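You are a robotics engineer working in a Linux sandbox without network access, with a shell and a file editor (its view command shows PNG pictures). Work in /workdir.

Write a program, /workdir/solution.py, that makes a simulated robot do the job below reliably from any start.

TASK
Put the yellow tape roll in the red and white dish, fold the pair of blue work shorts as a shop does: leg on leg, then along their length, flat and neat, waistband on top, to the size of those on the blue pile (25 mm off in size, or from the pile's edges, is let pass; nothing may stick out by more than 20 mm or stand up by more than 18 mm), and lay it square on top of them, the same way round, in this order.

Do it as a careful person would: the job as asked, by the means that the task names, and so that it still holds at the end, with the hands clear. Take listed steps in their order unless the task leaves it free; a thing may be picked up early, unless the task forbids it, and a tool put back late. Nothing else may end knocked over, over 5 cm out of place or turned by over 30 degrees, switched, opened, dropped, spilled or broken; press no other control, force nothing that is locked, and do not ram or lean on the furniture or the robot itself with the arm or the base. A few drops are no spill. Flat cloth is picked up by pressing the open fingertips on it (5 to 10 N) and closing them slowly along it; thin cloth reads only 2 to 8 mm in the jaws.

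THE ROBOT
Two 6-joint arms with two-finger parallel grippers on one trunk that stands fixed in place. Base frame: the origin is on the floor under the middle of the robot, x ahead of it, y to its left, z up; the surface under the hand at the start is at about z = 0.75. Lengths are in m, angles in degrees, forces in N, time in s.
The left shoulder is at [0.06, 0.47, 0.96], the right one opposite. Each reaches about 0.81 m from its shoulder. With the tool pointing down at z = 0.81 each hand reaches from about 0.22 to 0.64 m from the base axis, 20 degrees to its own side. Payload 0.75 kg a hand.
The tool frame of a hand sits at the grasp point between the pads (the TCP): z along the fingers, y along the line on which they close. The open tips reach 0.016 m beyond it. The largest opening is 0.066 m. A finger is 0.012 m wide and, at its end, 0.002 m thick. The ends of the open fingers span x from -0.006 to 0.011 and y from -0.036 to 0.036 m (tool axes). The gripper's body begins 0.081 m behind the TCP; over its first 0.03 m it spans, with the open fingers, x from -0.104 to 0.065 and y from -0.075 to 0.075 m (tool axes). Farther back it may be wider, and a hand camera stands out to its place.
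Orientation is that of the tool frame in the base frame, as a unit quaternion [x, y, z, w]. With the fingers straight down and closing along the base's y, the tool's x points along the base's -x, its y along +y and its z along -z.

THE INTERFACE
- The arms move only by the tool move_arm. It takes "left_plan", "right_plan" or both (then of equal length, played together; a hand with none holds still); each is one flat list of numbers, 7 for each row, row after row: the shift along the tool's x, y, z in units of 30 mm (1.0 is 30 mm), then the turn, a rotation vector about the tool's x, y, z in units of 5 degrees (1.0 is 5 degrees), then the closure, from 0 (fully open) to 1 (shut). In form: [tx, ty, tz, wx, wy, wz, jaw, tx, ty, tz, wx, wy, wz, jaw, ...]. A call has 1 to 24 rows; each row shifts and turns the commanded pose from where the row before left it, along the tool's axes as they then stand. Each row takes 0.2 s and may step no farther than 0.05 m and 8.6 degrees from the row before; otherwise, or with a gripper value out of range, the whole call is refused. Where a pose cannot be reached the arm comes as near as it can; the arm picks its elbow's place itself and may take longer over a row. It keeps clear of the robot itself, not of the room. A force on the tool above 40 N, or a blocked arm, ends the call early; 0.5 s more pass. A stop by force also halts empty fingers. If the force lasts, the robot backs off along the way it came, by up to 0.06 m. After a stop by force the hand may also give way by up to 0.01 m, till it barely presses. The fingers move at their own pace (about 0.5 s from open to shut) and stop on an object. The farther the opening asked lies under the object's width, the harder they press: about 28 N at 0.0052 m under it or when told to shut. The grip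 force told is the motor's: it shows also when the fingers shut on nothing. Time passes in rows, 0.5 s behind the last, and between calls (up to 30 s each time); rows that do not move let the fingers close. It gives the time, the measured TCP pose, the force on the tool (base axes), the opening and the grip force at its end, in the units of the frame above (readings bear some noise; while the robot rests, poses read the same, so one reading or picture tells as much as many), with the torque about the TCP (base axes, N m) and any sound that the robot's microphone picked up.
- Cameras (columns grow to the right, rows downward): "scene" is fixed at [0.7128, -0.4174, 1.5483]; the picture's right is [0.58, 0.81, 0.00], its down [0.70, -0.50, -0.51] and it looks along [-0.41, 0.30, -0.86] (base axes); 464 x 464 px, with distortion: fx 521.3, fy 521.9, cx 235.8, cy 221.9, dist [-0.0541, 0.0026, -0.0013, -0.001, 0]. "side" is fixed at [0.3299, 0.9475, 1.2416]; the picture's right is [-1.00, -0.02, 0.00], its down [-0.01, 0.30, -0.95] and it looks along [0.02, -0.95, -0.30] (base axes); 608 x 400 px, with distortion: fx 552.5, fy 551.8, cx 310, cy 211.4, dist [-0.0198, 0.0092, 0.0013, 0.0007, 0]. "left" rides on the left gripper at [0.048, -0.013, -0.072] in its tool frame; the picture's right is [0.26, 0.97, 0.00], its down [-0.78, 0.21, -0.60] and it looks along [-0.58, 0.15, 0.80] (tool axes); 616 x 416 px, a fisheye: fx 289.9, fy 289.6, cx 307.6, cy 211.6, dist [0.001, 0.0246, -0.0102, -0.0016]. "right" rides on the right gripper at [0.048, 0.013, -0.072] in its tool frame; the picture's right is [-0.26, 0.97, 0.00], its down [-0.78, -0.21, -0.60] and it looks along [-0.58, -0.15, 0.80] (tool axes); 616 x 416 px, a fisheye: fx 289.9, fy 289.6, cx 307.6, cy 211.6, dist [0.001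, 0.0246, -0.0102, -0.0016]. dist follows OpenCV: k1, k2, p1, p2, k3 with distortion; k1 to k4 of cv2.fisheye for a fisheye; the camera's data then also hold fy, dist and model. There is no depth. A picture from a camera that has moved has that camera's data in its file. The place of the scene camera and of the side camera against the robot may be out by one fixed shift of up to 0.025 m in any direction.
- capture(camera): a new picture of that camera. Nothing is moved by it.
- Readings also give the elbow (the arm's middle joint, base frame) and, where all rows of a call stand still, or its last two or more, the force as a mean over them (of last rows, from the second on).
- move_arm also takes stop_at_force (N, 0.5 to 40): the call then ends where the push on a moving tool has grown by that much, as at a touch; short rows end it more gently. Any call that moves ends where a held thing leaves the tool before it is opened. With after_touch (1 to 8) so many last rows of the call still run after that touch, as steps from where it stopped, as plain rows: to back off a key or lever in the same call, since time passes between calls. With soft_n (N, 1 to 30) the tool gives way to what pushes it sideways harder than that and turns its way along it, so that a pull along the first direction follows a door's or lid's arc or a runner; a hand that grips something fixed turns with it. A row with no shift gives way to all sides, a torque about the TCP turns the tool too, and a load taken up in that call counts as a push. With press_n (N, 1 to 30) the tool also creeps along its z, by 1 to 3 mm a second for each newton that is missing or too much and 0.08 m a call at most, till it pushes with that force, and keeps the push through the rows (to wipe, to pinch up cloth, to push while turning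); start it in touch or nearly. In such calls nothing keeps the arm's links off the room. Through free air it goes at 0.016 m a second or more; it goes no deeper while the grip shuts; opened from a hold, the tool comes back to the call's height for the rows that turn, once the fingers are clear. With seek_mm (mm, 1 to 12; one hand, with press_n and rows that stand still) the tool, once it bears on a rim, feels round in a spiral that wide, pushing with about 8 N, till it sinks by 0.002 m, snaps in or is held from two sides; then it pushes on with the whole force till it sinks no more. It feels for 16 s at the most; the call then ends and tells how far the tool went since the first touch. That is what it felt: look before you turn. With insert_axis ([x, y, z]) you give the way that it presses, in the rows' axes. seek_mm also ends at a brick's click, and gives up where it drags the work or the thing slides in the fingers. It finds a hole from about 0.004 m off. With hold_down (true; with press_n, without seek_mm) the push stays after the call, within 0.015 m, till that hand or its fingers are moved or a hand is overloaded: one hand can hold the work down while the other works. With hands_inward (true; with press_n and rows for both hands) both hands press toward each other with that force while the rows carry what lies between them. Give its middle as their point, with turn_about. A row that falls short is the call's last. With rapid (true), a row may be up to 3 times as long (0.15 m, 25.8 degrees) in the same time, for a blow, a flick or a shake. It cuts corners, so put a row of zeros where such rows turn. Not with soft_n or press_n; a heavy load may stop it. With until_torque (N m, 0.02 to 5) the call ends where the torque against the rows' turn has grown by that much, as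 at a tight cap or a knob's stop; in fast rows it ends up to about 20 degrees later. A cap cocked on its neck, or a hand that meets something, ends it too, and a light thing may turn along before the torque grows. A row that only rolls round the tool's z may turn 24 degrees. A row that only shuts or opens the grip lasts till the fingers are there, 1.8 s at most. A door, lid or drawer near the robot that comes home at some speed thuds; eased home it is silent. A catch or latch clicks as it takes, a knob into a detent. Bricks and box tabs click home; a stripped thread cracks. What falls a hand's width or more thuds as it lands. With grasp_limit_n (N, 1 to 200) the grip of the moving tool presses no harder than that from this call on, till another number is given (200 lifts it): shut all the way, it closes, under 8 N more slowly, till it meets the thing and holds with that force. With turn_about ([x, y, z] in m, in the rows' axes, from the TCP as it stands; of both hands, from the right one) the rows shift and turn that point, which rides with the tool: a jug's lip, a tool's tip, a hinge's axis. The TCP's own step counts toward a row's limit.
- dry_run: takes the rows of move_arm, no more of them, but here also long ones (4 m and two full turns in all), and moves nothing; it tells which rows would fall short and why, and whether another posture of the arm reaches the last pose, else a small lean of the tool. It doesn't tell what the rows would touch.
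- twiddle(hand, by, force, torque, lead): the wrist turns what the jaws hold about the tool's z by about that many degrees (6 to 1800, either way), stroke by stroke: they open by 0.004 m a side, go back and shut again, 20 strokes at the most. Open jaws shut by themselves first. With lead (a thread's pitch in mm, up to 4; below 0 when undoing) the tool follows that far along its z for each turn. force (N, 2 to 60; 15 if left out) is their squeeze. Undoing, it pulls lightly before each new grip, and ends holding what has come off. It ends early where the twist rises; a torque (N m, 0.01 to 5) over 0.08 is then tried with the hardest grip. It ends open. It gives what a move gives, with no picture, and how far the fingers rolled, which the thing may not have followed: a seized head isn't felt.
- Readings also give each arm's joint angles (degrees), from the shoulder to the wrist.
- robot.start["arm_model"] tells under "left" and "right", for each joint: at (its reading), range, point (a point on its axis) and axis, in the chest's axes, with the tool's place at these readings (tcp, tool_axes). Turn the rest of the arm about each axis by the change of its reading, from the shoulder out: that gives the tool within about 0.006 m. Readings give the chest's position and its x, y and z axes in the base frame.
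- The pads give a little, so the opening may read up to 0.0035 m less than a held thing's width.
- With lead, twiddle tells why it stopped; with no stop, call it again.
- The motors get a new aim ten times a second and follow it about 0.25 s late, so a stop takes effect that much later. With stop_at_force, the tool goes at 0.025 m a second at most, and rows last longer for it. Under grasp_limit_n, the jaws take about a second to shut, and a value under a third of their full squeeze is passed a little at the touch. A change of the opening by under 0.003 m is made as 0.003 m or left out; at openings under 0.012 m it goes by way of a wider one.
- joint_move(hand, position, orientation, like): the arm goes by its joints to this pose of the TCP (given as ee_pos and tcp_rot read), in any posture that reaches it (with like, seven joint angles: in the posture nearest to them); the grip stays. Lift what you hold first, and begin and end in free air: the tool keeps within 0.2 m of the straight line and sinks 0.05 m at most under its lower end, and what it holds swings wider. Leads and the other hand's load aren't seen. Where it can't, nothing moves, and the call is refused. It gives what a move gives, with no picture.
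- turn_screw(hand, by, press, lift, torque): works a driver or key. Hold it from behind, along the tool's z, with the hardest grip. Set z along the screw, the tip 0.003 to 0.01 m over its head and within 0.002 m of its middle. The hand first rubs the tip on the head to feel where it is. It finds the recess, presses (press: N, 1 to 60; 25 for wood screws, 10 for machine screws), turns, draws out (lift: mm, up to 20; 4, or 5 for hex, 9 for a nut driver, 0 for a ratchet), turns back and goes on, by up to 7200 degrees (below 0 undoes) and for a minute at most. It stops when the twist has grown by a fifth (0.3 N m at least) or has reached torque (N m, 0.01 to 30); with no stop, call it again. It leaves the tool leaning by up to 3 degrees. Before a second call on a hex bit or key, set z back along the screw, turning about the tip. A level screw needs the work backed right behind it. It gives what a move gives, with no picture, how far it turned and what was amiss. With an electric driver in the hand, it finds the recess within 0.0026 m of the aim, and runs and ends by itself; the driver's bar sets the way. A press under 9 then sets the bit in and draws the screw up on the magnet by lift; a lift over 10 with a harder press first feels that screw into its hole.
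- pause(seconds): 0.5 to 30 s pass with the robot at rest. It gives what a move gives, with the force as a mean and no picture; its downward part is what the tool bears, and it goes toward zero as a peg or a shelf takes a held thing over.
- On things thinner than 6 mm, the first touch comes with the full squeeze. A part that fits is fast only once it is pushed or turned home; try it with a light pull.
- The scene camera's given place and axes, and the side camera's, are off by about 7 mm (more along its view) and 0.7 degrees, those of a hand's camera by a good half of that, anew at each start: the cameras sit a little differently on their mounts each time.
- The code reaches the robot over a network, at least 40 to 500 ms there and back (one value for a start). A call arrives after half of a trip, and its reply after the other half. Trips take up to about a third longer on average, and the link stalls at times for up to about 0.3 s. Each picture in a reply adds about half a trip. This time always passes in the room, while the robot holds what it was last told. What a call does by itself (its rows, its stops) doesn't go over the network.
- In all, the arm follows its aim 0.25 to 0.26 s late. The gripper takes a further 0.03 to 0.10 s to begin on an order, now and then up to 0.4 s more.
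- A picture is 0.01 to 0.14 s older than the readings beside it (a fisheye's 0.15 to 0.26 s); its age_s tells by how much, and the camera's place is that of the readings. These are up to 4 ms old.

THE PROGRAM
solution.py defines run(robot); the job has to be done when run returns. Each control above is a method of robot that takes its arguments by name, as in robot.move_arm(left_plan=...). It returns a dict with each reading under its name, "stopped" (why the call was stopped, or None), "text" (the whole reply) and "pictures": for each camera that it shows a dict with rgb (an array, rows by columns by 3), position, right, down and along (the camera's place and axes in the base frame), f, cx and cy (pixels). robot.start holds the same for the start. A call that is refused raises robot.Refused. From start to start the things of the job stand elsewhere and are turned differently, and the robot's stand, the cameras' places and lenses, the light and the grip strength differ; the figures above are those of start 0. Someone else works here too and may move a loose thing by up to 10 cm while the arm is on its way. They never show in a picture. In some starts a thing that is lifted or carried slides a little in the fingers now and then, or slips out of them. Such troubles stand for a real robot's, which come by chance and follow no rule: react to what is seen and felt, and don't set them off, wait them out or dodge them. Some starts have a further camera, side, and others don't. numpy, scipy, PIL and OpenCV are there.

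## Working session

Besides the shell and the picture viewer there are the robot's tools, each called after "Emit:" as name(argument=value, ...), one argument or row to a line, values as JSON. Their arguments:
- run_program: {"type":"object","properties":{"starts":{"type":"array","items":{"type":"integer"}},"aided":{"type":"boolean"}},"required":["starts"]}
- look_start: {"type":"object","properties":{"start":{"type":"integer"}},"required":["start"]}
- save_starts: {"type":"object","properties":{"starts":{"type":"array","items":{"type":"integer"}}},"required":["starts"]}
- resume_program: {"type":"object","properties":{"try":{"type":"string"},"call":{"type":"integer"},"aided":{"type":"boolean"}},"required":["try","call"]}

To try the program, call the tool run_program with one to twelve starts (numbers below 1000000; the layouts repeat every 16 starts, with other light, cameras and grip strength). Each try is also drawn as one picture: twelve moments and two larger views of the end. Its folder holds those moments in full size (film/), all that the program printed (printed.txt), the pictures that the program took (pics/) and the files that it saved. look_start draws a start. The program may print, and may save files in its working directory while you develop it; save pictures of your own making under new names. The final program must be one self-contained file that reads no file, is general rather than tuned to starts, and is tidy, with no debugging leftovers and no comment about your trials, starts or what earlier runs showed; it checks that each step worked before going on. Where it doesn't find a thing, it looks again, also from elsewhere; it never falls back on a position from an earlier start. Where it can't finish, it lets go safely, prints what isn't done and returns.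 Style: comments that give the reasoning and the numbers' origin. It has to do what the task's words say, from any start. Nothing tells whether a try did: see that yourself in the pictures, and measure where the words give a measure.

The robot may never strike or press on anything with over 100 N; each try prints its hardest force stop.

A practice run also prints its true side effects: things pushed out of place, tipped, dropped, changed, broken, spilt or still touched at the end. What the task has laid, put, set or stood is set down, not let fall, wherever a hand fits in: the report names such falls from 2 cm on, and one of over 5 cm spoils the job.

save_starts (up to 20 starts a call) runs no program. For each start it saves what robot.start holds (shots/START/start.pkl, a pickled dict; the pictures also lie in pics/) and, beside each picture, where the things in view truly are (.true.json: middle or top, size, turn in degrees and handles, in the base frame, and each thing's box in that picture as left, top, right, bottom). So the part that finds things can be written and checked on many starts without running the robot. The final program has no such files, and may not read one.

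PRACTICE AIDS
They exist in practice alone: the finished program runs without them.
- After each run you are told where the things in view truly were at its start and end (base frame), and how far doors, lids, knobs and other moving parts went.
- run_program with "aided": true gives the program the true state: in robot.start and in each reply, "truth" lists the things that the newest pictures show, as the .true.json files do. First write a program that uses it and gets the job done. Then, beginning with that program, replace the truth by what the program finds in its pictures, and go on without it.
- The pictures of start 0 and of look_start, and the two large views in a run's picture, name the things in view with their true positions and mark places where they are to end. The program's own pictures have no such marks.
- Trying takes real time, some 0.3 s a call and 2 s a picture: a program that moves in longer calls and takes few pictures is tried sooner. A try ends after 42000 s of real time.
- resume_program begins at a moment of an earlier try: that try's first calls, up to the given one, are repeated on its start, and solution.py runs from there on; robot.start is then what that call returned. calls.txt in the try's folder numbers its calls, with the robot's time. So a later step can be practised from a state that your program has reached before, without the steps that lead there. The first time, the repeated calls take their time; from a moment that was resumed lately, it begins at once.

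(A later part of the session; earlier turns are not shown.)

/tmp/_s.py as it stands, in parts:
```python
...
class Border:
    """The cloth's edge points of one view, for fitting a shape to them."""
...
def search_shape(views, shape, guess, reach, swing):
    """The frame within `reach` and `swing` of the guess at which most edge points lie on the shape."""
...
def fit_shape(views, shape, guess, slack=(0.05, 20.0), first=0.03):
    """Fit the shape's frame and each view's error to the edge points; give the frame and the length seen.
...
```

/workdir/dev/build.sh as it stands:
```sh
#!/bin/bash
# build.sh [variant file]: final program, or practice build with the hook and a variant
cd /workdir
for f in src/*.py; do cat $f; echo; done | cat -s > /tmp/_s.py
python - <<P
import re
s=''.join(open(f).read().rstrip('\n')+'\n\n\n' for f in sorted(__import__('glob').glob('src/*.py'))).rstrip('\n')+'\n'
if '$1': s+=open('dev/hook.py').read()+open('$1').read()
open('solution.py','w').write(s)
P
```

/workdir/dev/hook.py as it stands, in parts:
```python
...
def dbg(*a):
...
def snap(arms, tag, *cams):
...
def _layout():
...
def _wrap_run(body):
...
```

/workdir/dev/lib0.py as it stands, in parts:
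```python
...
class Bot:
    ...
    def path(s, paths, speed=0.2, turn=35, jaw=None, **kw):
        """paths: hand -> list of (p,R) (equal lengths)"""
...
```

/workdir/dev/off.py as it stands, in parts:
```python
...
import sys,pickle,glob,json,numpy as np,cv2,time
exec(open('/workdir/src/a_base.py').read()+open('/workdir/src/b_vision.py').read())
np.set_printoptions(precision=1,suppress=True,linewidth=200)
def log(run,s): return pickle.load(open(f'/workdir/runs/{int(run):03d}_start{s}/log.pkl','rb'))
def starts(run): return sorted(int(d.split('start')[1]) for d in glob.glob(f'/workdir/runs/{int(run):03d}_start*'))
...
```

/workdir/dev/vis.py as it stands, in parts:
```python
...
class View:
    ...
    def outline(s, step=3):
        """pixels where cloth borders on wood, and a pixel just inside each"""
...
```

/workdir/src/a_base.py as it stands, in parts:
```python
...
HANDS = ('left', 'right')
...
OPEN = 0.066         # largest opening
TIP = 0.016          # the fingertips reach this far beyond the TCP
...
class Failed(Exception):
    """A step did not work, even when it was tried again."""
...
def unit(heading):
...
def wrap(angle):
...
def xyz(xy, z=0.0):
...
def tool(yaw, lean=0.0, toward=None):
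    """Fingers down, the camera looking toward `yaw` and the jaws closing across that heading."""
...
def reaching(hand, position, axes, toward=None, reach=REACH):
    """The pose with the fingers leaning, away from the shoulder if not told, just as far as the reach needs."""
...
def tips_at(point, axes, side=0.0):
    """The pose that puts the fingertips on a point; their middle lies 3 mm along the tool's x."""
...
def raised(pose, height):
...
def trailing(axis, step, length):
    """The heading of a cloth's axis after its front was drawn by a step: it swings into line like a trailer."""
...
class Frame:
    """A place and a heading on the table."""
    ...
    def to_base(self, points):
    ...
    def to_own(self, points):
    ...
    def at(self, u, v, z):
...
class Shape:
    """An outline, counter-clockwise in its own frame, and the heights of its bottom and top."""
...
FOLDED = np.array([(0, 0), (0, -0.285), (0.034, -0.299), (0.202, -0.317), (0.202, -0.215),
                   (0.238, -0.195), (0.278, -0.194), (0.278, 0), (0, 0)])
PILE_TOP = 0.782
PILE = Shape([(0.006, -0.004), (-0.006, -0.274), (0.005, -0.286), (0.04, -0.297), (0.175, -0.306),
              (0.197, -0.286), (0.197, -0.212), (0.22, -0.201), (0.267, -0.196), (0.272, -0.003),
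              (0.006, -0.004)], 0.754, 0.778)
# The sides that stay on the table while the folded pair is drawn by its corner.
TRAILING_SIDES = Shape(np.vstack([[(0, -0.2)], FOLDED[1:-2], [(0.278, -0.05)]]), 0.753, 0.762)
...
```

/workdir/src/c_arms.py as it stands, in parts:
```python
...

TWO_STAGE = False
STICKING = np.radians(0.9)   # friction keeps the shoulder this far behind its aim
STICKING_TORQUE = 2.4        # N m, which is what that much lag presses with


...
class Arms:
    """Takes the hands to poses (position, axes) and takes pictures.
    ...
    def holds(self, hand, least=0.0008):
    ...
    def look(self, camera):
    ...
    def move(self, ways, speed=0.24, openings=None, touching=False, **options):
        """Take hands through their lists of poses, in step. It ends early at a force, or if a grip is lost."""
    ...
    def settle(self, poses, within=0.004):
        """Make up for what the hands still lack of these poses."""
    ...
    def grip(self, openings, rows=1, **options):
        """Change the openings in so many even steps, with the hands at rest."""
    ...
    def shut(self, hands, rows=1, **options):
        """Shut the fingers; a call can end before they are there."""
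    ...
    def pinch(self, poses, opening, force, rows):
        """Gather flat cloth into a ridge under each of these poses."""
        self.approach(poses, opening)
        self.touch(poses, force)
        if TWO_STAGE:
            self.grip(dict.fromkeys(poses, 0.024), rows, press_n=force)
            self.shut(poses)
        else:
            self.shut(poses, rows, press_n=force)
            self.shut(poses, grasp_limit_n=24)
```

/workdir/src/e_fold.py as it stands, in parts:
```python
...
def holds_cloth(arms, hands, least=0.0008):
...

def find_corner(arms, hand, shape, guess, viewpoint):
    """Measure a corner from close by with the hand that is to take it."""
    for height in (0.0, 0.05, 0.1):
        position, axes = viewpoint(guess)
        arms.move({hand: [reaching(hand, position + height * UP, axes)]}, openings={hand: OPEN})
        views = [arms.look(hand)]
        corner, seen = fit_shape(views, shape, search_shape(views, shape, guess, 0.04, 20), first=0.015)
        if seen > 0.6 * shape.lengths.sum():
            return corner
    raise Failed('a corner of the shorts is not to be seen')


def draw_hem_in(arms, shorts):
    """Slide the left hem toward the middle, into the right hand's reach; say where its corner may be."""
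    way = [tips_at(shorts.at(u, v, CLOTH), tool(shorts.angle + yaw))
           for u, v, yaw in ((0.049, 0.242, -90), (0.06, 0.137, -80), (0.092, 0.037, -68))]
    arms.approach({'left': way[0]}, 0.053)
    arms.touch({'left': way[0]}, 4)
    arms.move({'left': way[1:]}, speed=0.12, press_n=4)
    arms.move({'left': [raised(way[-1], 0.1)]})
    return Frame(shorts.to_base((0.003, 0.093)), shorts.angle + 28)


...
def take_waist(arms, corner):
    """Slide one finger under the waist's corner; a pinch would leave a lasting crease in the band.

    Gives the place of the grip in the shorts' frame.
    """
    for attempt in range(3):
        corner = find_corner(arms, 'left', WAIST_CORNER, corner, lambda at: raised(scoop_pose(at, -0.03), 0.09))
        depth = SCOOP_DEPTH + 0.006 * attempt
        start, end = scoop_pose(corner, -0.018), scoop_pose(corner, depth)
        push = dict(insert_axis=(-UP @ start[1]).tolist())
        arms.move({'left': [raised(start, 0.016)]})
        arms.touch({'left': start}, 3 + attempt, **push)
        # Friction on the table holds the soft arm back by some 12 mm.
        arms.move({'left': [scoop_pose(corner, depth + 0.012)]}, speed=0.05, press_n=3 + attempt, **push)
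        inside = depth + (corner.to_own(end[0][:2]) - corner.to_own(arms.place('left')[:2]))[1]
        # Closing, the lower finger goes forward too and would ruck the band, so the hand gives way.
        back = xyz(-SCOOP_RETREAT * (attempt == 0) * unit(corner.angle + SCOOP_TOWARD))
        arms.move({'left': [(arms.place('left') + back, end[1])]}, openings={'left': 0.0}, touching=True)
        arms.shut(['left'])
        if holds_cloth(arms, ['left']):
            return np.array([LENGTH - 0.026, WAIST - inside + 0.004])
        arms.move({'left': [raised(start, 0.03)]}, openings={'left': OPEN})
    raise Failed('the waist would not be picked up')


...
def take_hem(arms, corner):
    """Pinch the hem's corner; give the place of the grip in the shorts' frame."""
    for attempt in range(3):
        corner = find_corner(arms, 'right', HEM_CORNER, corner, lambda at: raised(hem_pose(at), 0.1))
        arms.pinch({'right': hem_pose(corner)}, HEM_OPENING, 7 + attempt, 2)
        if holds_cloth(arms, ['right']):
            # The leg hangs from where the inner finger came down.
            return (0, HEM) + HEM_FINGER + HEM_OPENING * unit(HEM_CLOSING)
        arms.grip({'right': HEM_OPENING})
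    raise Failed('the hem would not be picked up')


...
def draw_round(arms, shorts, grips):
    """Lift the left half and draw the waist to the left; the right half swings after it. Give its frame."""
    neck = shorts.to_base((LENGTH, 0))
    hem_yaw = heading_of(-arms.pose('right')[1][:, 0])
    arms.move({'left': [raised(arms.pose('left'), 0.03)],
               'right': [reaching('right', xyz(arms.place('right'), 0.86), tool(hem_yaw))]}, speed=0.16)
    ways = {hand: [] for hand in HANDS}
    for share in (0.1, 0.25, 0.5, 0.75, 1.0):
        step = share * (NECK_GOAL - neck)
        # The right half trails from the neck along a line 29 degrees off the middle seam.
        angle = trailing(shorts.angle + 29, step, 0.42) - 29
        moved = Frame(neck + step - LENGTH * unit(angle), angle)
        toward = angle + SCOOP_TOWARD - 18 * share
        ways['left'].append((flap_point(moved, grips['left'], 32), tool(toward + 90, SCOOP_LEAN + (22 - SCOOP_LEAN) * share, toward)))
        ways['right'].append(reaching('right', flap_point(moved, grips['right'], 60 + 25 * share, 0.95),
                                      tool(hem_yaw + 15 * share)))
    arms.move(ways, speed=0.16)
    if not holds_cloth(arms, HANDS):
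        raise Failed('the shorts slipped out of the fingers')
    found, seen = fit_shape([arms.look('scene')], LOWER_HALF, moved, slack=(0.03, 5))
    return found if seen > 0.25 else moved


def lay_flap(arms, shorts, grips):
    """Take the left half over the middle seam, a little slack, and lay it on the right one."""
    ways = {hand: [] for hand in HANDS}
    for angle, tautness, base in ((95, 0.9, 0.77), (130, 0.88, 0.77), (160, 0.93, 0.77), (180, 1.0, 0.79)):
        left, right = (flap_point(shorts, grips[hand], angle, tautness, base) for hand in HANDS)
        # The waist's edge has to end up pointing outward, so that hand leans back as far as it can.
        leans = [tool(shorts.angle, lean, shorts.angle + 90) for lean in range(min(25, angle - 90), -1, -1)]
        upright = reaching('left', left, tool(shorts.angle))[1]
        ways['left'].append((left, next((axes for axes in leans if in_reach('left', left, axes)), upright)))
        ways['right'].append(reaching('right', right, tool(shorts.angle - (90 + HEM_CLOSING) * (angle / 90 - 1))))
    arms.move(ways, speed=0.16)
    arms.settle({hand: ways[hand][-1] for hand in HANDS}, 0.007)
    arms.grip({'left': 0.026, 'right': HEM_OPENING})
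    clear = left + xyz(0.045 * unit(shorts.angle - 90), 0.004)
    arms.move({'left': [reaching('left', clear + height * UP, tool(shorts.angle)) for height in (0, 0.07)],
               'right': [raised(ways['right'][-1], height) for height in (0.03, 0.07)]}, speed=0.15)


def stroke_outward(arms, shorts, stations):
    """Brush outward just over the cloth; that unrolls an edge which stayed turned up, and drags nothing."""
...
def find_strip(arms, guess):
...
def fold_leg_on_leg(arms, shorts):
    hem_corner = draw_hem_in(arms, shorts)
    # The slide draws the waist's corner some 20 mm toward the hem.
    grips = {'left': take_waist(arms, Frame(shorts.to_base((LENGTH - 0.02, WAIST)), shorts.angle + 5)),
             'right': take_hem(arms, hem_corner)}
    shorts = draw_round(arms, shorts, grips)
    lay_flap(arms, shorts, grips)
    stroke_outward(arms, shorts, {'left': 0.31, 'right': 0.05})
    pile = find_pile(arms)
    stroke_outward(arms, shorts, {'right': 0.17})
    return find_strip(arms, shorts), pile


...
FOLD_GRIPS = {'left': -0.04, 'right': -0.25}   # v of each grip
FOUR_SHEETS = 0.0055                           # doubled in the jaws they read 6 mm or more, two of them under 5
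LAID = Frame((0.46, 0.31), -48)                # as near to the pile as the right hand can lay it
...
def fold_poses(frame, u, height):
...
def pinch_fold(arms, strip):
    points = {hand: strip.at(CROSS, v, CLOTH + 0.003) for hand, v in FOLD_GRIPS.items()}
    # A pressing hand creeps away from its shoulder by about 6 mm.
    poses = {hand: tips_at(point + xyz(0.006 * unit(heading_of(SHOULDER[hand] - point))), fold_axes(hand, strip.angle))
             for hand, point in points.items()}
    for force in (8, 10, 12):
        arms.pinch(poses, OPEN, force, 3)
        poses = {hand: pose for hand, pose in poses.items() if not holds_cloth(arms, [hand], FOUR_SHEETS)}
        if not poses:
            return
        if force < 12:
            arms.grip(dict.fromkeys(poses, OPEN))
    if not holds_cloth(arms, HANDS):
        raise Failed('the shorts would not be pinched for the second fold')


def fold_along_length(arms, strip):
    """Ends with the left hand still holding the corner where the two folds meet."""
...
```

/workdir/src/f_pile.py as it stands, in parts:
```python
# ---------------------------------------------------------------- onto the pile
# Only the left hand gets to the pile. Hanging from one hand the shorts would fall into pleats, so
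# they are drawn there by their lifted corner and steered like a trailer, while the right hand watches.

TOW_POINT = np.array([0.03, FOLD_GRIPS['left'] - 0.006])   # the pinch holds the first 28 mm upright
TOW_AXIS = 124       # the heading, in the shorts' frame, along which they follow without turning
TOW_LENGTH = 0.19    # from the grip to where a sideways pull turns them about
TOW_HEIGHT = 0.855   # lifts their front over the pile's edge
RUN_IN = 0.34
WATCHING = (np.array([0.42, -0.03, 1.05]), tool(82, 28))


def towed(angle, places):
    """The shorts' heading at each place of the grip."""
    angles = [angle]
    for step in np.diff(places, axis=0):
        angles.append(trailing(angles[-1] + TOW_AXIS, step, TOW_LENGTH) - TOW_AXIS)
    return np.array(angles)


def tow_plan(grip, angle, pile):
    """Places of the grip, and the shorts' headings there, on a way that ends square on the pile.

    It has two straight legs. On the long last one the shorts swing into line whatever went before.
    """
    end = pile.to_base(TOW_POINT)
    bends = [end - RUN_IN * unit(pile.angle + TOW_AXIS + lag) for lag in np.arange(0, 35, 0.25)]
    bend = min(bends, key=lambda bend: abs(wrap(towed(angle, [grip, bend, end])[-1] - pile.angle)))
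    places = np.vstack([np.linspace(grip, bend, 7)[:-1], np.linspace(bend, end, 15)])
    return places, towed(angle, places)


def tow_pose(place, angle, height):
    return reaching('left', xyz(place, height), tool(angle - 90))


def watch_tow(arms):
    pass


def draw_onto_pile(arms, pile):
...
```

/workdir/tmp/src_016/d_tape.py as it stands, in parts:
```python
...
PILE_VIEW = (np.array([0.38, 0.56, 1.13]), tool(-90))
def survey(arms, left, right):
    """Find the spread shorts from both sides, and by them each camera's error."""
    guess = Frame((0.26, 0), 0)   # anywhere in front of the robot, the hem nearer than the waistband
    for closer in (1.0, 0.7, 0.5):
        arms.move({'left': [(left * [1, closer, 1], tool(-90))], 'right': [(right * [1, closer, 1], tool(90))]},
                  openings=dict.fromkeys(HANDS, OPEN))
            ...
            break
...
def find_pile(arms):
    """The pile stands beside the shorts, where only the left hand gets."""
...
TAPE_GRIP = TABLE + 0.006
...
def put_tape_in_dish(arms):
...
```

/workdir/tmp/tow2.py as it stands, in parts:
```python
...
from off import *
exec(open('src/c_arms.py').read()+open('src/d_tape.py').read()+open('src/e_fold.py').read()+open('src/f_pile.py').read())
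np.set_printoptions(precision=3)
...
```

```bash
cd /workdir && rm -rf tmp/src_017 && cp -r src tmp/src_017 && python - <<'E'
import re
def sub(f,a,b):
    s=open(f).read(); assert s.count(a)==1,(f,a,s.count(a)); open(f,'w').write(s.replace(a,b))
# ---- arms
f='src/c_arms.py'
sub(f,"TWO_STAGE = False\n","")
sub(f,"STICKING_TORQUE = 2.4        # N m, which is what that much lag presses with\n",
      "STICKING_TORQUE = 2.4        # N m, which is what that much lag presses with\n"
      "CLOTH_GRIP = 24              # N; asked for by force, since thin cloth leaves the jaws no way to go\n")
sub(f,"""        if TWO_STAGE:
            self.grip(dict.fromkeys(poses, 0.024), rows, press_n=force)
            self.shut(poses)
        else:
            self.shut(poses, rows, press_n=force)
            self.shut(poses, grasp_limit_n=24)
""","""        self.shut(poses, rows, press_n=force)
        self.shut(poses, grasp_limit_n=CLOTH_GRIP)

    def lift(self, hands, height):
        self.move({hand: [reaching(hand, *raised(self.pose(hand), height))] for hand in hands}, speed=0.16)
""")
# ---- fold
f='src/e_fold.py'
sub(f,"((0.049, 0.242, -90), (0.06, 0.137, -80), (0.092, 0.037, -68))","((0.049, 0.242, -90), (0.06, 0.13, -80), (0.095, 0.024, -68))")
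sub(f,"return Frame(shorts.to_base((0.003, 0.093)), shorts.angle + 28)","return Frame(shorts.to_base((0.006, 0.078)), shorts.angle + 33)")
sub(f,"""        arms.shut(['left'])
        if holds_cloth(arms, ['left']):
""","""        arms.shut(['left'], grasp_limit_n=CLOTH_GRIP)
        arms.lift(['left'], 0.03)
        if holds_cloth(arms, ['left']):
""")
sub(f,"""7 + attempt, 2)
        if holds_cloth""","""7 + attempt, 2)
        arms.lift(['right'], 0.03)
        if holds_cloth""")
sub(f,"""    arms.move({'left': [raised(arms.pose('left'), 0.03)],
               'right': [reaching('right', xyz(arms.place('right'), 0.86), tool(hem_yaw))]}, speed=0.16)
""","""    arms.move({'right': [reaching('right', xyz(arms.place('right'), 0.86), tool(hem_yaw))]}, speed=0.16)
""")
sub(f,"""    if not holds_cloth(arms, HANDS):
        raise Failed('the shorts slipped out of the fingers')
    found, seen""","""    check_grips(arms, HANDS)
    found, seen""")
sub(f,"""def find_corner(""","""def check_grips(arms, hands):
    if not holds_cloth(arms, hands):
        raise Failed('the shorts slipped out of the fingers')


def find_corner(""")
sub(f,"(180, 1.0, 0.79)):","(180, 1.02, 0.79)):")
sub(f,"""    arms.move(ways, speed=0.16)
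    arms.settle({hand: ways[hand][-1]""","""    arms.move(ways, speed=0.16)
    check_grips(arms, HANDS)
    arms.settle({hand: ways[hand][-1]""")
sub(f,"""    pile = find_pile(arms)
    stroke_outward(arms, shorts, {'right': 0.17})
    return find_strip(arms, shorts), pile
""","""    arms.move({'left': [PILE_VIEW]}, openings={'left': OPEN})   # out of the other hand's way
    stroke_outward(arms, shorts, {'right': 0.17})
    return shorts
""")
sub(f,"""        arms.pinch(poses, OPEN, force, 3)
        poses = {hand: pose for hand, pose in poses.items() if not holds_cloth(arms, [hand], FOUR_SHEETS)}
        if not poses:
            return
        if force < 12:
            arms.grip(dict.fromkeys(poses, OPEN))
    if not holds_cloth(arms, HANDS):
        raise Failed('the shorts would not be pinched for the second fold')
""","""        arms.pinch(poses, OPEN, force, 3)
        arms.lift(poses, 0.03)
        poses = {hand: pose for hand, pose in poses.items() if not holds_cloth(arms, [hand], FOUR_SHEETS)}
        if not poses:
            return
        if force < 12:
            arms.move({hand: [raised(pose, 0.01)] for hand, pose in poses.items()})
            arms.grip(dict.fromkeys(poses, OPEN))
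    check_grips(arms, HANDS)
""")
sub(f,"""    if not holds_cloth(arms, HANDS):
        raise Failed('the shorts slipped out of the fingers')
    arms.grip({'right': 0.033})
    arms.move({'right': [fold_poses(LAID, u, height)['right'] for u, height in ((-0.01, 0.835), (0.03, 0.93))]})
""","""    check_grips(arms, HANDS)
    arms.grip({'right': 0.033})
    arms.move({'right': [fold_poses(LAID, u, height)['right'] for u, height in ((-0.01, 0.835), (0.03, 0.93))]})
    check_fold(arms)
""")
sub(f,"""def fold_along_length(""","""def check_fold(arms):
    for spot in ((0.42, -0.10, 1.05), (0.34, -0.16, 1.1)):
        arms.move({'right': [reaching('right', spot, tool(90))]}, openings={'right': OPEN})
        views = [arms.look('right'), arms.look('scene')]
        if fit_shape(views, TRAILING_SIDES, search_shape(views, TRAILING_SIDES, LAID, 0.06, 15))[1] > 0.2:
            return
    raise Failed('the second fold did not come to lie flat')


def fold_along_length(""")
open('src/f_pile.py','w').write('''# ---------------------------------------------------------------- onto the pile
# Only the left hand gets to the pile. Hanging from one hand the shorts would fall into pleats, so
# they are drawn there by their lifted corner and steered like a trailer.

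TOW_POINT = np.array([0.02, FOLD_GRIPS['left'] - 0.005])   # the pinch holds the first 20 mm upright
TOW_AXIS = 120.5     # the heading, in the shorts' frame, along which they follow without turning
TOW_LENGTH = 0.19    # from the grip to where a sideways pull turns them about
TOW_HEIGHT = 0.855   # lifts their front over the pile's edge
TOW_PEAK = 0.885     # the same lift above the pile as before above the table
RUN_IN = 0.34
PATS = [(0.022, -0.05)]


def towed(angle, places):
    """The shorts' heading at each place of the grip."""
    angles = [angle]
    for step in np.diff(places, axis=0):
        angles.append(trailing(angles[-1] + TOW_AXIS, step, TOW_LENGTH) - TOW_AXIS)
    return np.array(angles)


def tow_plan(grip, angle, pile):
    """Places of the grip, and the shorts' headings there, on a way that ends square on the pile.

    It has two straight legs. On the long last one the shorts swing into line whatever went before.
    """
    end = pile.to_base(TOW_POINT)
    bends = [end - RUN_IN * unit(pile.angle + TOW_AXIS + lag) for lag in np.arange(0, 35, 0.25)]
    bend = min(bends, key=lambda bend: abs(wrap(towed(angle, [grip, bend, end])[-1] - pile.angle)))
    places = np.vstack([np.linspace(grip, bend, 7)[:-1], np.linspace(bend, end, 15)])
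    return places, towed(angle, places)


def tow_pose(place, angle, height):
    return reaching('left', xyz(place, height), tool(angle - 90))


def draw_onto_pile(arms, pile):
    places, angles = tow_plan(arms.place('left')[:2], LAID.angle, pile)
    heights = np.interp(range(len(places)), [7, 11, 16, 20], [TOW_HEIGHT, TOW_PEAK, TOW_PEAK, PILE_TOP + 0.04])
    poses = [tow_pose(*step) for step in zip(places, angles, heights)]
    for leg in (poses[:7], poses[7:]):
        arms.move({'left': leg}, speed=0.15)
        check_grips(arms, ['left'])
    arms.settle({'left': poses[-1]})
    arms.grip({'left': 0.033})
    arms.move({'left': [tow_pose(places[-1] + back * unit(pile.angle), pile.angle, height)
                        for back, height in ((-0.01, PILE_TOP + 0.085), (0.01, PILE_TOP + 0.12))]})


def pat(arms, place, yaw, depth=0.012, opening=0.06):
    """Press the cloth down with both fingertips."""
    pose = reaching('left', *tips_at(xyz(place, PILE_TOP + depth), tool(yaw)))
    arms.move({'left': [raised(pose, 0.06)]}, openings={'left': opening})
    arms.move({'left': [raised(pose, 0.025), pose]}, speed=0.1, touching=True)
    arms.grip({'left': opening}, 3)
    arms.move({'left': [raised(pose, 0.06)]})


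def check_pile(arms, pile):
    """Seen from above, no cloth may show far outside the pile's outline."""
    arms.move({'left': [(pile.at(0.14, -0.05, 1.1), tool(pile.angle - 90))]}, openings={'left': OPEN})
    view = arms.look('left')
    found, seen = fit_shape([view], HEAP, pile, slack=(0.01, 2))
    border = Border(view, HEAP)
    points = found.to_own(border.points())
    points = points[np.linalg.norm(points - FOLDED.mean(0), axis=1) < 0.4]
    outside = [-cv2.pointPolygonTest(FOLDED.astype(np.float32), tuple(point), True) for point in points]
    if seen < 0.4 or np.percentile(outside, 97) > 0.025:
        raise Failed('they do not lie square on the pile')


def lay_on_pile(arms, pile):
    draw_onto_pile(arms, pile)
    for place in PATS:
        pat(arms, pile.to_base(place), pile.angle)
    check_pile(arms, pile)
''')
open('src/g_run.py','w').write('''# ---------------------------------------------------------------- the job

def let_go(arms):
    """Set down whatever is held and take the hands clear."""
    for hand in HANDS:
        if arms.holds(hand):
            low = reaching(hand, xyz(arms.place(hand), TAPE_GRIP + TIP), arms.pose(hand)[1])
            arms.move({hand: [low]}, touching=True, stop_at_force=15)
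            arms.grip({hand: 0.033})
    for hand in HANDS:
        arms.lift([hand], max(0.0, 0.95 - arms.place(hand)[2]))


def run(robot):
    arms = Arms(robot)
    to_do = ['putting the tape roll in the dish', 'folding the shorts leg on leg',
             'folding them along their length', 'laying them square on the pile']
    try:
        survey(arms, PILE_VIEW[0], (0.38, -0.36, 1.1))
        put_tape_in_dish(arms)
        to_do.pop(0)
        shorts = fold_leg_on_leg(arms, survey(arms, (0.4, 0.22, 1.1), (0.4, -0.22, 1.1)))
        pile = find_pile(arms)
        strip = find_strip(arms, shorts)
        to_do.pop(0)
        fold_along_length(arms, strip)
        to_do.pop(0)
        lay_on_pile(arms, pile)
    except (Failed, robot.Refused) as trouble:
        print(f'Not done: {"; ".join(to_do)}. Reason: {trouble}.')
        let_go(arms)
    else:
        print('The tape roll is in the dish and the shorts lie folded on the pile.')
''')
sub('src/d_tape.py',"[(left * [1, closer, 1], tool(-90))], 'right': [(right * [1, closer, 1], tool(90))]},","[(left * scale, tool(-90))], 'right': [(right * scale, tool(90))]},")
sub('src/d_tape.py',"    for closer in (1.0, 0.7, 0.5):\n","    for scale in np.array([(1, 1, 1), (1, 0.7, 1), (1, 0.5, 1)]):\n")
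sub('src/a_base.py',"# The sides that stay","HEAP = Shape(FOLDED, 0.756, 0.79)   # the pile with the new pair on it\n# The sides that stay")
E
cat > tmp/heap.py <<'E'
import sys,re; sys.argv=sys.argv[:2]; sys.path.insert(0,'dev'); sys.path.insert(0,'tmp')
from tr import *
for s in starts(run):
    L=log(run,s); e=[e for e in L if re.match('cap left (end|check_pile)',e[0])][-1]
    txt=open(f'runs/{run:03d}_start{s}/dbg.txt').read()
    m=re.findall(r"fit PILE guess .*? -> \[ *([\d.]+) +([\d.]+) *\] (-?[\d.]+) seen [\d.]+ left",txt)
    pile=Frame(list(map(float,m[-1][:2])),float(m[-1][2]))
    v=view(e,s); found,seen=fit_shape([v],HEAP,pile,slack=(0.01,2))
    for fr in (found,pile):
        pts=fr.to_own(Border(v,HEAP).points()); pts=pts[np.linalg.norm(pts-FOLDED.mean(0),axis=1)<0.4]
        out=np.array([-cv2.pointPolygonTest(FOLDED.astype(np.float32),tuple(p),True) for p in pts])
        print(s if fr is found else '|','seen %.2f'%seen,len(pts),np.round(np.percentile(out,[50,90,97,100])*1000),end=' ')
    print(np.round(pile.to_own(found.to_base((0.14,-0.16)))*1000-(140,-160)),'%.1f'%(found.angle-pile.angle))
E
python tmp/heap.py 17; sed -n 70,100p dev/mock.py
```

```text
20 seen 0.72 169 [2. 6. 8. 9.] | seen 0.72 169 [ 2. 14. 16. 17.] [-1. -9.] -1.4
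21 seen 0.65 163 [ 4.  9. 10. 12.] | seen 0.65 163 [ 5. 13. 16. 17.] [ -1. -12.] -0.3
22 seen 0.71 165 [ 0.  7. 15. 18.] | seen 0.71 165 [-5. 13. 19. 24.] [-7. -6.] -0.2
23 seen 0.68 152 [ 2.  8. 13. 15.] | seen 0.68 152 [-2. 15. 21. 25.] [-12.  -6.] -2.0
24 seen 0.29 152 [ 1. 33. 41. 42.] | seen 0.29 152 [ 8. 26. 34. 36.] [-8. -2.] 0.0
25 seen 0.68 164 [ 1. 11. 19. 23.] | seen 0.68 164 [ 3. 15. 30. 34.] [ -5. -10.] -0.5
26 seen 0.80 172 [2. 5. 6. 7.] | seen 0.80 172 [ 2. 17. 21. 23.] [ -2. -13.] -2.7
27 seen 0.71 145 [ 1.  8. 10. 10.] | seen 0.71 145 [ 1. 12. 17. 18.] [ 0. -6.] -0.8
28 seen 0.72 162 [1. 4. 6. 8.] | seen 0.72 162 [ 1.  8. 11. 13.] [ 1. -5.] -0.8
29 seen 0.65 146 [ 1.  7. 14. 29.] | seen 0.65 146 [ 5. 11. 18. 22.] [ -8. -13.] -4.1
30 seen 0.64 164 [-0.  7. 19. 20.] | seen 0.64 164 [-0. 13. 15. 16.] [-2. -8.] -1.6
31 seen 0.57 158 [ 2. 13. 24. 26.] | seen 0.57 158 [ 4. 13. 24. 26.] [ -5. -17.] -2.8
        def search(views, shape, guess, *a):
            if shape is m.SHORTS: return m.Frame((0.223, 0.02), 0)
            if shape is m.PILE:
                cx, cy, yaw = PILES[int(k) % 12]; return m.Frame(np.array([cx, cy]) + m.turned([-0.139, 0.1585], yaw + 90), yaw + 90)
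            return guess
        m.search_shape = search; m.fit_shape = lambda views, shape, guess, *a, **k: (guess, 2.0)
        if os.environ.get('PATCH'): exec(open(os.environ['PATCH']).read())
        m.run(r); print(k, round(r.r['t']), end='s; ')
    print()
    for k, v in W.items(): print(*k, 'starts', list(v), 'e.g.', str(list(v.values())[0]))
```

```bash
cd /workdir && python - <<'E'
def sub(f,a,b):
    s=open(f).read(); assert s.count(a)==1,(f,a,s.count(a)); open(f,'w').write(s.replace(a,b))
sub('src/f_pile.py',"""    found, seen = fit_shape([view], HEAP, pile, slack=(0.01, 2))
    border = Border(view, HEAP)
    points = found.to_own(border.points())
""","""    _, seen = fit_shape([view], HEAP, pile, slack=(0.01, 2))
    points = pile.to_own(Border(view, HEAP).points())
""")
E
cat > dev/g4.py <<'E'

def _after(name, tag, *cams):
    fn = globals()[name]
    def wrapped(arms, *a, **k):
        r = fn(arms, *a, **k); dbg('==', name, *([r] if isinstance(r, np.ndarray) else [])); snap(arms, tag, *cams); return r
    globals()[name] = wrapped
_after('lay_flap', 'released', 'left')
_after('draw_onto_pile', 'placed', 'right')
def _side(arms, pile, tag):
    arms.move({'left': [raised(arms.pose('left'), 0.03), (pile.at(0.07, -0.40, 0.90), tool(90 - 60, 10)), (pile.at(0.07, -0.40, 0.815), tool(70, 30))]}, openings={'left': OPEN})
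    snap(arms, tag, 'left')
    arms.move({'left': [(pile.at(0.07, -0.40, 0.90), tool(30, 10))]})
def lay_on_pile(arms, pile):
    dbg('mounts', {h: np.round(np.array(m) * 1000, 1).tolist() for h, m in arms.mounts.items()})
    draw_onto_pile(arms, pile)
    for tag, place, yaw, depth, opening in (('pat1', (0.022, -0.05), 0, 0.012, 0.06), ('pat2', (0.018, -0.05), 0, -0.002, 0.026), ('pat3', (0.018, -0.05), 0, -0.002, 0.064),
            ('pat4', (0.018, -0.14), 0, -0.002, 0.06), ('pat5', (0.018, -0.235), 0, -0.002, 0.06), ('pat6', (0.07, -0.018), -90, -0.002, 0.05),
            ('pat7', (0.25, -0.035), 0, -0.004, 0.04), ('pat8', (0.25, -0.175), -90, -0.004, 0.026)):
        pat(arms, pile.to_base(place), pile.angle + yaw, depth, opening); snap(arms, tag, 'right')
    _side(arms, pile, 'side')
    check_pile(arms, pile)
_run = run
def _body(robot):
    global TOW_PEAK
    k = _layout(); TOW_PEAK = (0.875, 0.90)[k % 2]; dbg('variant', k, TOW_PEAK)
    _run(robot)
run = _wrap_run(_body)
E
dev/build.sh dev/g4.py && python dev/mock.py 0 1 2 3 5 9 10 11 2>&1 | tail -20; tail -5 /tmp/mock/dbg.txt | cut -c1-200
```

```text
Not done: laying them square on the pile. Reason: they do not lie square on the pile.
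0 191s; Not done: laying them square on the pile. Reason: they do not lie square on the pile.
1 192s; Not done: laying them square on the pile. Reason: they do not lie square on the pile.
2 190s; Not done: laying them square on the pile. Reason: they do not lie square on the pile.
3 192s; Not done: laying them square on the pile. Reason: they do not lie square on the pile.
5 192s; Not done: laying them square on the pile. Reason: they do not lie square on the pile.
9 194s; Not done: laying them square on the pile. Reason: they do not lie square on the pile.
10 193s; Not done: laying them square on the pile. Reason: they do not lie square on the pile.
11 193s; 
approach:663 hands starts [0, 1, 2, 3, 5, 9, 10, 11] e.g. 0.049
touch:653 hands starts [0, 1, 2, 3, 5, 9, 10, 11] e.g. 0.046
touch:654 hands starts [0, 1, 2, 3, 5, 9, 10, 11] e.g. 0.047
lift:674 hands starts [0, 1, 2, 3, 5, 9, 10, 11] e.g. 0.039
fold_along_length:1036 hands starts [0, 1, 2, 3, 5, 9, 10, 11] e.g. 0.038
fold_along_length:1039 hands starts [0, 1, 2, 3, 5, 9, 10, 11] e.g. 0.049
fold_along_length:1041 hands starts [0, 1, 2, 3, 5, 9, 10, 11] e.g. 0.047
151 t=188.0(3) _side:1239 move L n=6 p=[0.37  0.299 0.906] d=[ 2 -1  6] F=[ 0  2 -1] w=0.0660 g=0  
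152 t=191.7(3) check_pile:1109 move L n=15 p=[0.464 0.645 1.09 ] d=[  2   1 -10] F=[ 0  2 -1] w=0.0660 g=0  
153 cap left check_pile:1110 corners [[0.223, 0.337, 0.756], [0.223, -0.297, 0.756], [0.703, -0.178, 0.757], [0.702, 0.214, 0.761]] top 0.768 neck [0.703, 0.02, 0.752] ext [[0.703, -0.178, 0.757], [0.
154 t=192.6(3) lift:674 move L n=1 p=[0.465 0.645 1.086] d=[ 1  0 -4] F=[ 0  2 -1] w=0.0660 g=0  
155 t=193.5(3) lift:674 move R n=1 p=[ 0.419 -0.101  1.057] d=[0 0 1] F=[-1  0  0] w=0.0660 g=0  
```

Emit:
run_program(
  starts=[32,33,34,35,36,37,38,39,40,41,42,43],
  aided=true,
)

```text
start 32: the program ran to its end; ended at 219 s after 153 calls; force stops 3, the hardest at 54 N; side effects: none; picture: runs/018_start32/film.png
truly, at the start (base frame, m): yellow tape roll middle [0.468, -0.373, 0.759], turned -129.0 degrees; pocket dish top [0.302, -0.403, 0.758], turned -93.0 degrees; pair of blue work shorts middle [0.461, 0.02, 0.753], its own corners (two of the hem, then the upper outer ends) [[0.223, 0.337, 0.756], [0.223, -0.297, 0.756], [0.703, -0.178, 0.757], [0.702, 0.215, 0.761]], the middle of its top edge [0.703, 0.02, 0.752], 100% lying open; red and white dish middle [0.302, -0.403, 0.767], turned -93.0 degrees
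truly, at the end (base frame, m): yellow tape roll middle [0.299, -0.405, 0.767], turned -123.0 degrees; pocket dish top [0.302, -0.403, 0.758], turned -93.0 degrees; pair of blue work shorts middle [0.331, 0.538, 0.79], its own corners (two of the hem, then the upper outer ends) [[0.334, 0.37, 0.761], [0.384, 0.355, 0.776], [0.483, 0.466, 0.786], [0.475, 0.472, 0.803]], the middle of its top edge [0.496, 0.663, 0.789], 33% lying open; folded pair of blue work shorts middle [0.358, 0.531, 0.774], turned -89.0 degrees; folded pair of blue work shorts middle [0.352, 0.525, 0.758], turned -91.0 degrees; red and white dish middle [0.302, -0.403, 0.767], turned -93.0 degrees
Not done: laying them square on the pile. Reason: they do not lie square on the pile.

start 33: the program ran to its end; ended at 199 s after 156 calls; force stops 3, the hardest at 52 N; side effects: none; picture: runs/018_start33/film.png
truly, at the start (base frame, m): yellow tape roll middle [0.492, -0.317, 0.759], turned -62.0 degrees; pocket dish top [0.304, -0.387, 0.758], turned -103.0 degrees; pair of blue work shorts middle [0.461, 0.02, 0.753], its own corners (two of the hem, then the upper outer ends) [[0.223, 0.337, 0.756], [0.223, -0.297, 0.756], [0.703, -0.178, 0.757], [0.702, 0.215, 0.761]], the middle of its top edge [0.703, 0.02, 0.752], 100% lying open; red and white dish middle [0.304, -0.387, 0.767], turned -103.0 degrees
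truly, at the end (base frame, m): yellow tape roll middle [0.302, -0.388, 0.767], turned -61.0 degrees; pair of blue work shorts middle [0.364, 0.526, 0.79], its own corners (two of the hem, then the upper outer ends) [[0.389, 0.354, 0.762], [0.425, 0.349, 0.788], [0.517, 0.454, 0.787], [0.502, 0.45, 0.797]], the middle of its top edge [0.533, 0.64, 0.799], 33% lying open; folded pair of blue work shorts middle [0.39, 0.516, 0.774], turned -90.0 degrees; folded pair of blue work shorts middle [0.384, 0.51, 0.758], turned -93.0 degrees; red and white dish middle [0.304, -0.387, 0.767], turned -103.0 degrees
The tape roll is in the dish and the shorts lie folded on the pile.

start 34: the program ran to its end; ended at 221 s after 153 calls; force stops 3, the hardest at 46 N; side effects: none; picture: runs/018_start34/film.png
truly, at the start (base frame, m): yellow tape roll middle [0.426, -0.334, 0.759], turned -81.0 degrees; pocket dish top [0.293, -0.393, 0.758], turned -81.0 degrees; pair of blue work shorts middle [0.461, 0.02, 0.753], its own corners (two of the hem, then the upper outer ends) [[0.223, 0.337, 0.756], [0.223, -0.297, 0.756], [0.703, -0.178, 0.757], [0.702, 0.215, 0.761]], the middle of its top edge [0.703, 0.02, 0.752], 100% lying open; red and white dish middle [0.293, -0.393, 0.767], turned -81.0 degrees
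truly, at the end (base frame, m): yellow tape roll middle [0.29, -0.396, 0.767], turned -76.0 degrees; pocket dish top [0.293, -0.393, 0.758], turned -81.0 degrees; pair of blue work shorts middle [0.35, 0.518, 0.79], its own corners (two of the hem, then the upper outer ends) [[0.372, 0.349, 0.766], [0.425, 0.348, 0.787], [0.511, 0.449, 0.785], [0.495, 0.459, 0.802]], the middle of its top edge [0.509, 0.647, 0.789], 33% lying open; folded pair of blue work shorts middle [0.372, 0.513, 0.774], turned -86.0 degrees; folded pair of blue work shorts middle [0.367, 0.506, 0.758], turned -88.0 degrees; red and white dish middle [0.293, -0.393, 0.767], turned -81.0 degrees
Not done: laying them square on the pile. Reason: they do not lie square on the pile.

start 35: the program ran to its end; ended at 210 s after 158 calls; force stops 2, the hardest at 48 N; side effects: none; picture: runs/018_start35/film.png
truly, at the start (base frame, m): yellow tape roll middle [0.533, -0.314, 0.759], turned -88.0 degrees; pocket dish top [0.308, -0.374, 0.758], turned -96.0 degrees; pair of blue work shorts middle [0.461, 0.02, 0.753], its own corners (two of the hem, then the upper outer ends) [[0.223, 0.337, 0.756], [0.223, -0.297, 0.756], [0.703, -0.178, 0.757], [0.702, 0.214, 0.761]], the middle of its top edge [0.703, 0.02, 0.752], 100% lying open; red and white dish middle [0.308, -0.374, 0.767], turned -96.0 degrees
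truly, at the end (base frame, m): yellow tape roll middle [0.298, -0.376, 0.767], turned -83.0 degrees; pocket dish top [0.308, -0.374, 0.758], turned -96.0 degrees; pair of blue work shorts middle [0.367, 0.514, 0.789], its own corners (two of the hem, then the upper outer ends) [[0.349, 0.331, 0.755], [0.399, 0.33, 0.758], [0.535, 0.477, 0.778], [0.53, 0.461, 0.798]], the middle of its top edge [0.533, 0.654, 0.793], 33% lying open; folded pair of blue work shorts middle [0.395, 0.513, 0.774], turned -87.0 degrees; folded pair of blue work shorts middle [0.39, 0.506, 0.758], turned -90.0 degrees; red and white dish middle [0.308, -0.374, 0.767], turned -96.0 degrees
The tape roll is in the dish and the shorts lie folded on the pile.

start 36: the program ran to its end; ended at 209 s after 151 calls; force stops 3, the hardest at 51 N; side effects: none; picture: runs/018_start36/film.png
truly, at the start (base frame, m): yellow tape roll middle [0.529, -0.353, 0.759], turned -111.0 degrees; pocket dish top [0.298, -0.395, 0.758], turned -80.0 degrees; pair of blue work shorts middle [0.461, 0.02, 0.753], its own corners (two of the hem, then the upper outer ends) [[0.223, 0.337, 0.756], [0.223, -0.297, 0.756], [0.703, -0.178, 0.757], [0.702, 0.215, 0.761]], the middle of its top edge [0.703, 0.02, 0.752], 100% lying open; red and white dish middle [0.298, -0.395, 0.767], turned -80.0 degrees
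truly, at the end (base frame, m): yellow tape roll middle [0.295, -0.395, 0.767], turned -108.0 degrees; pocket dish top [0.298, -0.395, 0.758], turned -80.0 degrees; pair of blue work shorts middle [0.355, 0.521, 0.789], its own corners (two of the hem, then the upper outer ends) [[0.352, 0.352, 0.751], [0.38, 0.337, 0.752], [0.517, 0.448, 0.789], [0.511, 0.466, 0.804]], the middle of its top edge [0.528, 0.645, 0.786], 33% lying open; folded pair of blue work shorts middle [0.387, 0.521, 0.774], turned -89.0 degrees; folded pair of blue work shorts middle [0.381, 0.515, 0.758], turned -91.0 degrees; red and white dish middle [0.298, -0.395, 0.767], turned -80.0 degrees
The tape roll is in the dish and the shorts lie folded on the pile.

start 37: the program ran to its end; ended at 230 s after 157 calls; force stops 4, the hardest at 56 N; side effects: none; picture: runs/018_start37/film.png
truly, at the start (base frame, m): yellow tape roll middle [0.545, -0.309, 0.759], turned -59.0 degrees; pocket dish top [0.27, -0.401, 0.758], turned -105.0 degrees; pair of blue work shorts middle [0.461, 0.02, 0.753], its own corners (two of the hem, then the upper outer ends) [[0.223, 0.337, 0.756], [0.223, -0.297, 0.756], [0.703, -0.178, 0.757], [0.702, 0.214, 0.761]], the middle of its top edge [0.703, 0.02, 0.752], 100% lying open; red and white dish middle [0.27, -0.401, 0.767], turned -105.0 degrees
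truly, at the end (base frame, m): yellow tape roll middle [0.271, -0.4, 0.767], turned -52.0 degrees; pocket dish top [0.271, -0.401, 0.758], turned -105.0 degrees; pair of blue work shorts middle [0.334, 0.525, 0.789], its own corners (two of the hem, then the upper outer ends) [[0.346, 0.345, 0.755], [0.386, 0.348, 0.752], [0.501, 0.476, 0.788], [0.487, 0.483, 0.804]], the middle of its top edge [0.488, 0.673, 0.788], 33% lying open; folded pair of blue work shorts middle [0.365, 0.53, 0.774], turned -84.0 degrees; folded pair of blue work shorts middle [0.359, 0.523, 0.758], turned -86.0 degrees
Not done: laying them square on the pile. Reason: they do not lie square on the pile.

start 38: the program ran to its end; ended at 216 s after 156 calls; force stops 3, the hardest at 58 N; side effects: none; picture: runs/018_start38/film.png
truly, at the start (base frame, m): yellow tape roll middle [0.515, -0.305, 0.759], turned -96.0 degrees; pocket dish top [0.28, -0.403, 0.758], turned -98.0 degrees; pair of blue work shorts middle [0.461, 0.02, 0.753], its own corners (two of the hem, then the upper outer ends) [[0.223, 0.337, 0.756], [0.223, -0.297, 0.756], [0.703, -0.178, 0.757], [0.702, 0.214, 0.761]], the middle of its top edge [0.703, 0.02, 0.752], 100% lying open; red and white dish middle [0.28, -0.403, 0.767], turned -98.0 degrees
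truly, at the end (base frame, m): yellow tape roll middle [0.278, -0.407, 0.767], turned -94.0 degrees; pocket dish top [0.28, -0.403, 0.758], turned -98.0 degrees; pair of blue work shorts middle [0.328, 0.542, 0.789], its own corners (two of the hem, then the upper outer ends) [[0.348, 0.361, 0.751], [0.373, 0.363, 0.774], [0.486, 0.485, 0.788], [0.478, 0.471, 0.798]], the middle of its top edge [0.495, 0.665, 0.798], 32% lying open; folded pair of blue work shorts middle [0.373, 0.54, 0.774], turned -89.0 degrees; folded pair of blue work shorts middle [0.368, 0.534, 0.758], turned -92.0 degrees; red and white dish middle [0.28, -0.403, 0.767], turned -98.0 degrees
Not done: laying them square on the pile. Reason: they do not lie square on the pile.

start 39: the program ran to its end; ended at 214 s after 153 calls; force stops 3, the hardest at 62 N; side effects: work shorts is still touched; picture: runs/018_start39/film.png
truly, at the start (base frame, m): yellow tape roll middle [0.46, -0.39, 0.759], turned -86.0 degrees; pocket dish top [0.28, -0.411, 0.758], turned -102.0 degrees; pair of blue work shorts middle [0.461, 0.02, 0.753], its own corners (two of the hem, then the upper outer ends) [[0.223, 0.337, 0.756], [0.223, -0.297, 0.756], [0.703, -0.178, 0.757], [0.702, 0.214, 0.761]], the middle of its top edge [0.703, 0.02, 0.752], 100% lying open; red and white dish middle [0.28, -0.411, 0.767], turned -102.0 degrees
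truly, at the end (base frame, m): yellow tape roll middle [0.277, -0.412, 0.767], turned -82.0 degrees; pair of blue work shorts middle [0.31, 0.554, 0.789], its own corners (two of the hem, then the upper outer ends) [[0.332, 0.371, 0.751], [0.367, 0.382, 0.772], [0.463, 0.495, 0.786], [0.451, 0.478, 0.793]], the middle of its top edge [0.476, 0.668, 0.795], 33% lying open; folded pair of blue work shorts middle [0.333, 0.566, 0.774], turned -87.0 degrees; folded pair of blue work shorts middle [0.347, 0.541, 0.758], turned -92.0 degrees
The tape roll is in the dish and the shorts lie folded on the pile.

start 40: the program ran to its end; ended at 265 s after 153 calls; force stops 1, the hardest at 43 N; side effects: none; picture: runs/018_start40/film.png
truly, at the start (base frame, m): yellow tape roll middle [0.447, -0.381, 0.759], turned -121.0 degrees; pocket dish top [0.267, -0.413, 0.758], turned -102.0 degrees; pair of blue work shorts middle [0.461, 0.02, 0.753], its own corners (two of the hem, then the upper outer ends) [[0.223, 0.337, 0.756], [0.223, -0.297, 0.756], [0.703, -0.178, 0.757], [0.702, 0.214, 0.761]], the middle of its top edge [0.703, 0.02, 0.752], 100% lying open; red and white dish middle [0.267, -0.413, 0.767], turned -102.0 degrees
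truly, at the end (base frame, m): yellow tape roll middle [0.265, -0.415, 0.767], turned -112.0 degrees; pocket dish top [0.267, -0.413, 0.758], turned -102.0 degrees; pair of blue work shorts middle [0.397, 0.527, 0.79], its own corners (two of the hem, then the upper outer ends) [[0.409, 0.355, 0.761], [0.45, 0.35, 0.783], [0.549, 0.44, 0.788], [0.539, 0.452, 0.801]], the middle of its top edge [0.572, 0.636, 0.789], 33% lying open; folded pair of blue work shorts middle [0.422, 0.521, 0.774], turned -91.0 degrees; folded pair of blue work shorts middle [0.416, 0.515, 0.758], turned -94.0 degrees
Not done: laying them square on the pile. Reason: they do not lie square on the pile.

start 41: the program ran to its end; ended at 208 s after 154 calls; force stops 2, the hardest at 59 N; side effects: none; picture: runs/018_start41/film.png
truly, at the start (base frame, m): yellow tape roll middle [0.459, -0.309, 0.759], turned -74.0 degrees; pocket dish top [0.3, -0.409, 0.758], turned -96.0 degrees; pair of blue work shorts middle [0.461, 0.02, 0.753], its own corners (two of the hem, then the upper outer ends) [[0.223, 0.337, 0.756], [0.223, -0.297, 0.756], [0.703, -0.178, 0.757], [0.702, 0.215, 0.761]], the middle of its top edge [0.703, 0.02, 0.752], 100% lying open; red and white dish middle [0.3, -0.409, 0.767], turned -96.0 degrees
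truly, at the end (base frame, m): yellow tape roll middle [0.298, -0.41, 0.767], turned -74.0 degrees; pocket dish top [0.3, -0.409, 0.758], turned -96.0 degrees; pair of blue work shorts middle [0.329, 0.546, 0.79], its own corners (two of the hem, then the upper outer ends) [[0.333, 0.379, 0.762], [0.357, 0.361, 0.763], [0.493, 0.477, 0.789], [0.482, 0.479, 0.803]], the middle of its top edge [0.505, 0.668, 0.795], 33% lying open; folded pair of blue work shorts middle [0.362, 0.539, 0.774], turned -89.0 degrees; folded pair of blue work shorts middle [0.356, 0.533, 0.758], turned -92.0 degrees; red and white dish middle [0.3, -0.409, 0.767], turned -96.0 degrees
Not done: laying them square on the pile. Reason: they do not lie square on the pile.

start 42: the program ran to its end; ended at 215 s after 152 calls; force stops 0; side effects: none; picture: runs/018_start42/film.png
truly, at the start (base frame, m): yellow tape roll middle [0.472, -0.366, 0.759], turned -118.0 degrees; pocket dish top [0.277, -0.418, 0.758], turned -84.0 degrees; pair of blue work shorts middle [0.461, 0.02, 0.753], its own corners (two of the hem, then the upper outer ends) [[0.223, 0.337, 0.756], [0.223, -0.297, 0.756], [0.703, -0.178, 0.757], [0.702, 0.214, 0.761]], the middle of its top edge [0.703, 0.02, 0.752], 100% lying open; red and white dish middle [0.277, -0.418, 0.767], turned -84.0 degrees
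truly, at the end (base frame, m): yellow tape roll middle [0.273, -0.421, 0.767], turned -112.0 degrees; pocket dish top [0.277, -0.418, 0.758], turned -84.0 degrees; pair of blue work shorts middle [0.433, 0.526, 0.79], its own corners (two of the hem, then the upper outer ends) [[0.453, 0.354, 0.755], [0.496, 0.349, 0.785], [0.594, 0.466, 0.788], [0.575, 0.454, 0.794]], the middle of its top edge [0.598, 0.646, 0.803], 33% lying open; folded pair of blue work shorts middle [0.46, 0.523, 0.774], turned -89.0 degrees; folded pair of blue work shorts middle [0.457, 0.513, 0.758], turned -92.0 degrees
The tape roll is in the dish and the shorts lie folded on the pile.

start 43: the program ran to its end; ended at 239 s after 153 calls; force stops 1, the hardest at 40 N; side effects: none; picture: runs/018_start43/film.png
truly, at the start (base frame, m): yellow tape roll middle [0.499, -0.321, 0.759], turned -73.0 degrees; pocket dish top [0.301, -0.389, 0.758], turned -126.0 degrees; pair of blue work shorts middle [0.461, 0.02, 0.753], its own corners (two of the hem, then the upper outer ends) [[0.223, 0.337, 0.756], [0.223, -0.297, 0.756], [0.703, -0.178, 0.757], [0.702, 0.214, 0.761]], the middle of its top edge [0.703, 0.02, 0.752], 100% lying open; red and white dish middle [0.301, -0.389, 0.767], turned -126.0 degrees
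truly, at the end (base frame, m): yellow tape roll middle [0.303, -0.393, 0.767], turned -67.0 degrees; pocket dish top [0.301, -0.389, 0.758], turned -126.0 degrees; pair of blue work shorts middle [0.421, 0.534, 0.79], its own corners (two of the hem, then the upper outer ends) [[0.424, 0.375, 0.752], [0.473, 0.355, 0.768], [0.573, 0.448, 0.789], [0.556, 0.46, 0.81]], the middle of its top edge [0.599, 0.643, 0.787], 33% lying open; folded pair of blue work shorts middle [0.455, 0.536, 0.774], turned -94.0 degrees; folded pair of blue work shorts middle [0.448, 0.53, 0.758], turned -96.0 degrees; red and white dish middle [0.301, -0.389, 0.767], turned -126.0 degrees
Not done: laying them square on the pile. Reason: they do not lie square on the pile.
```

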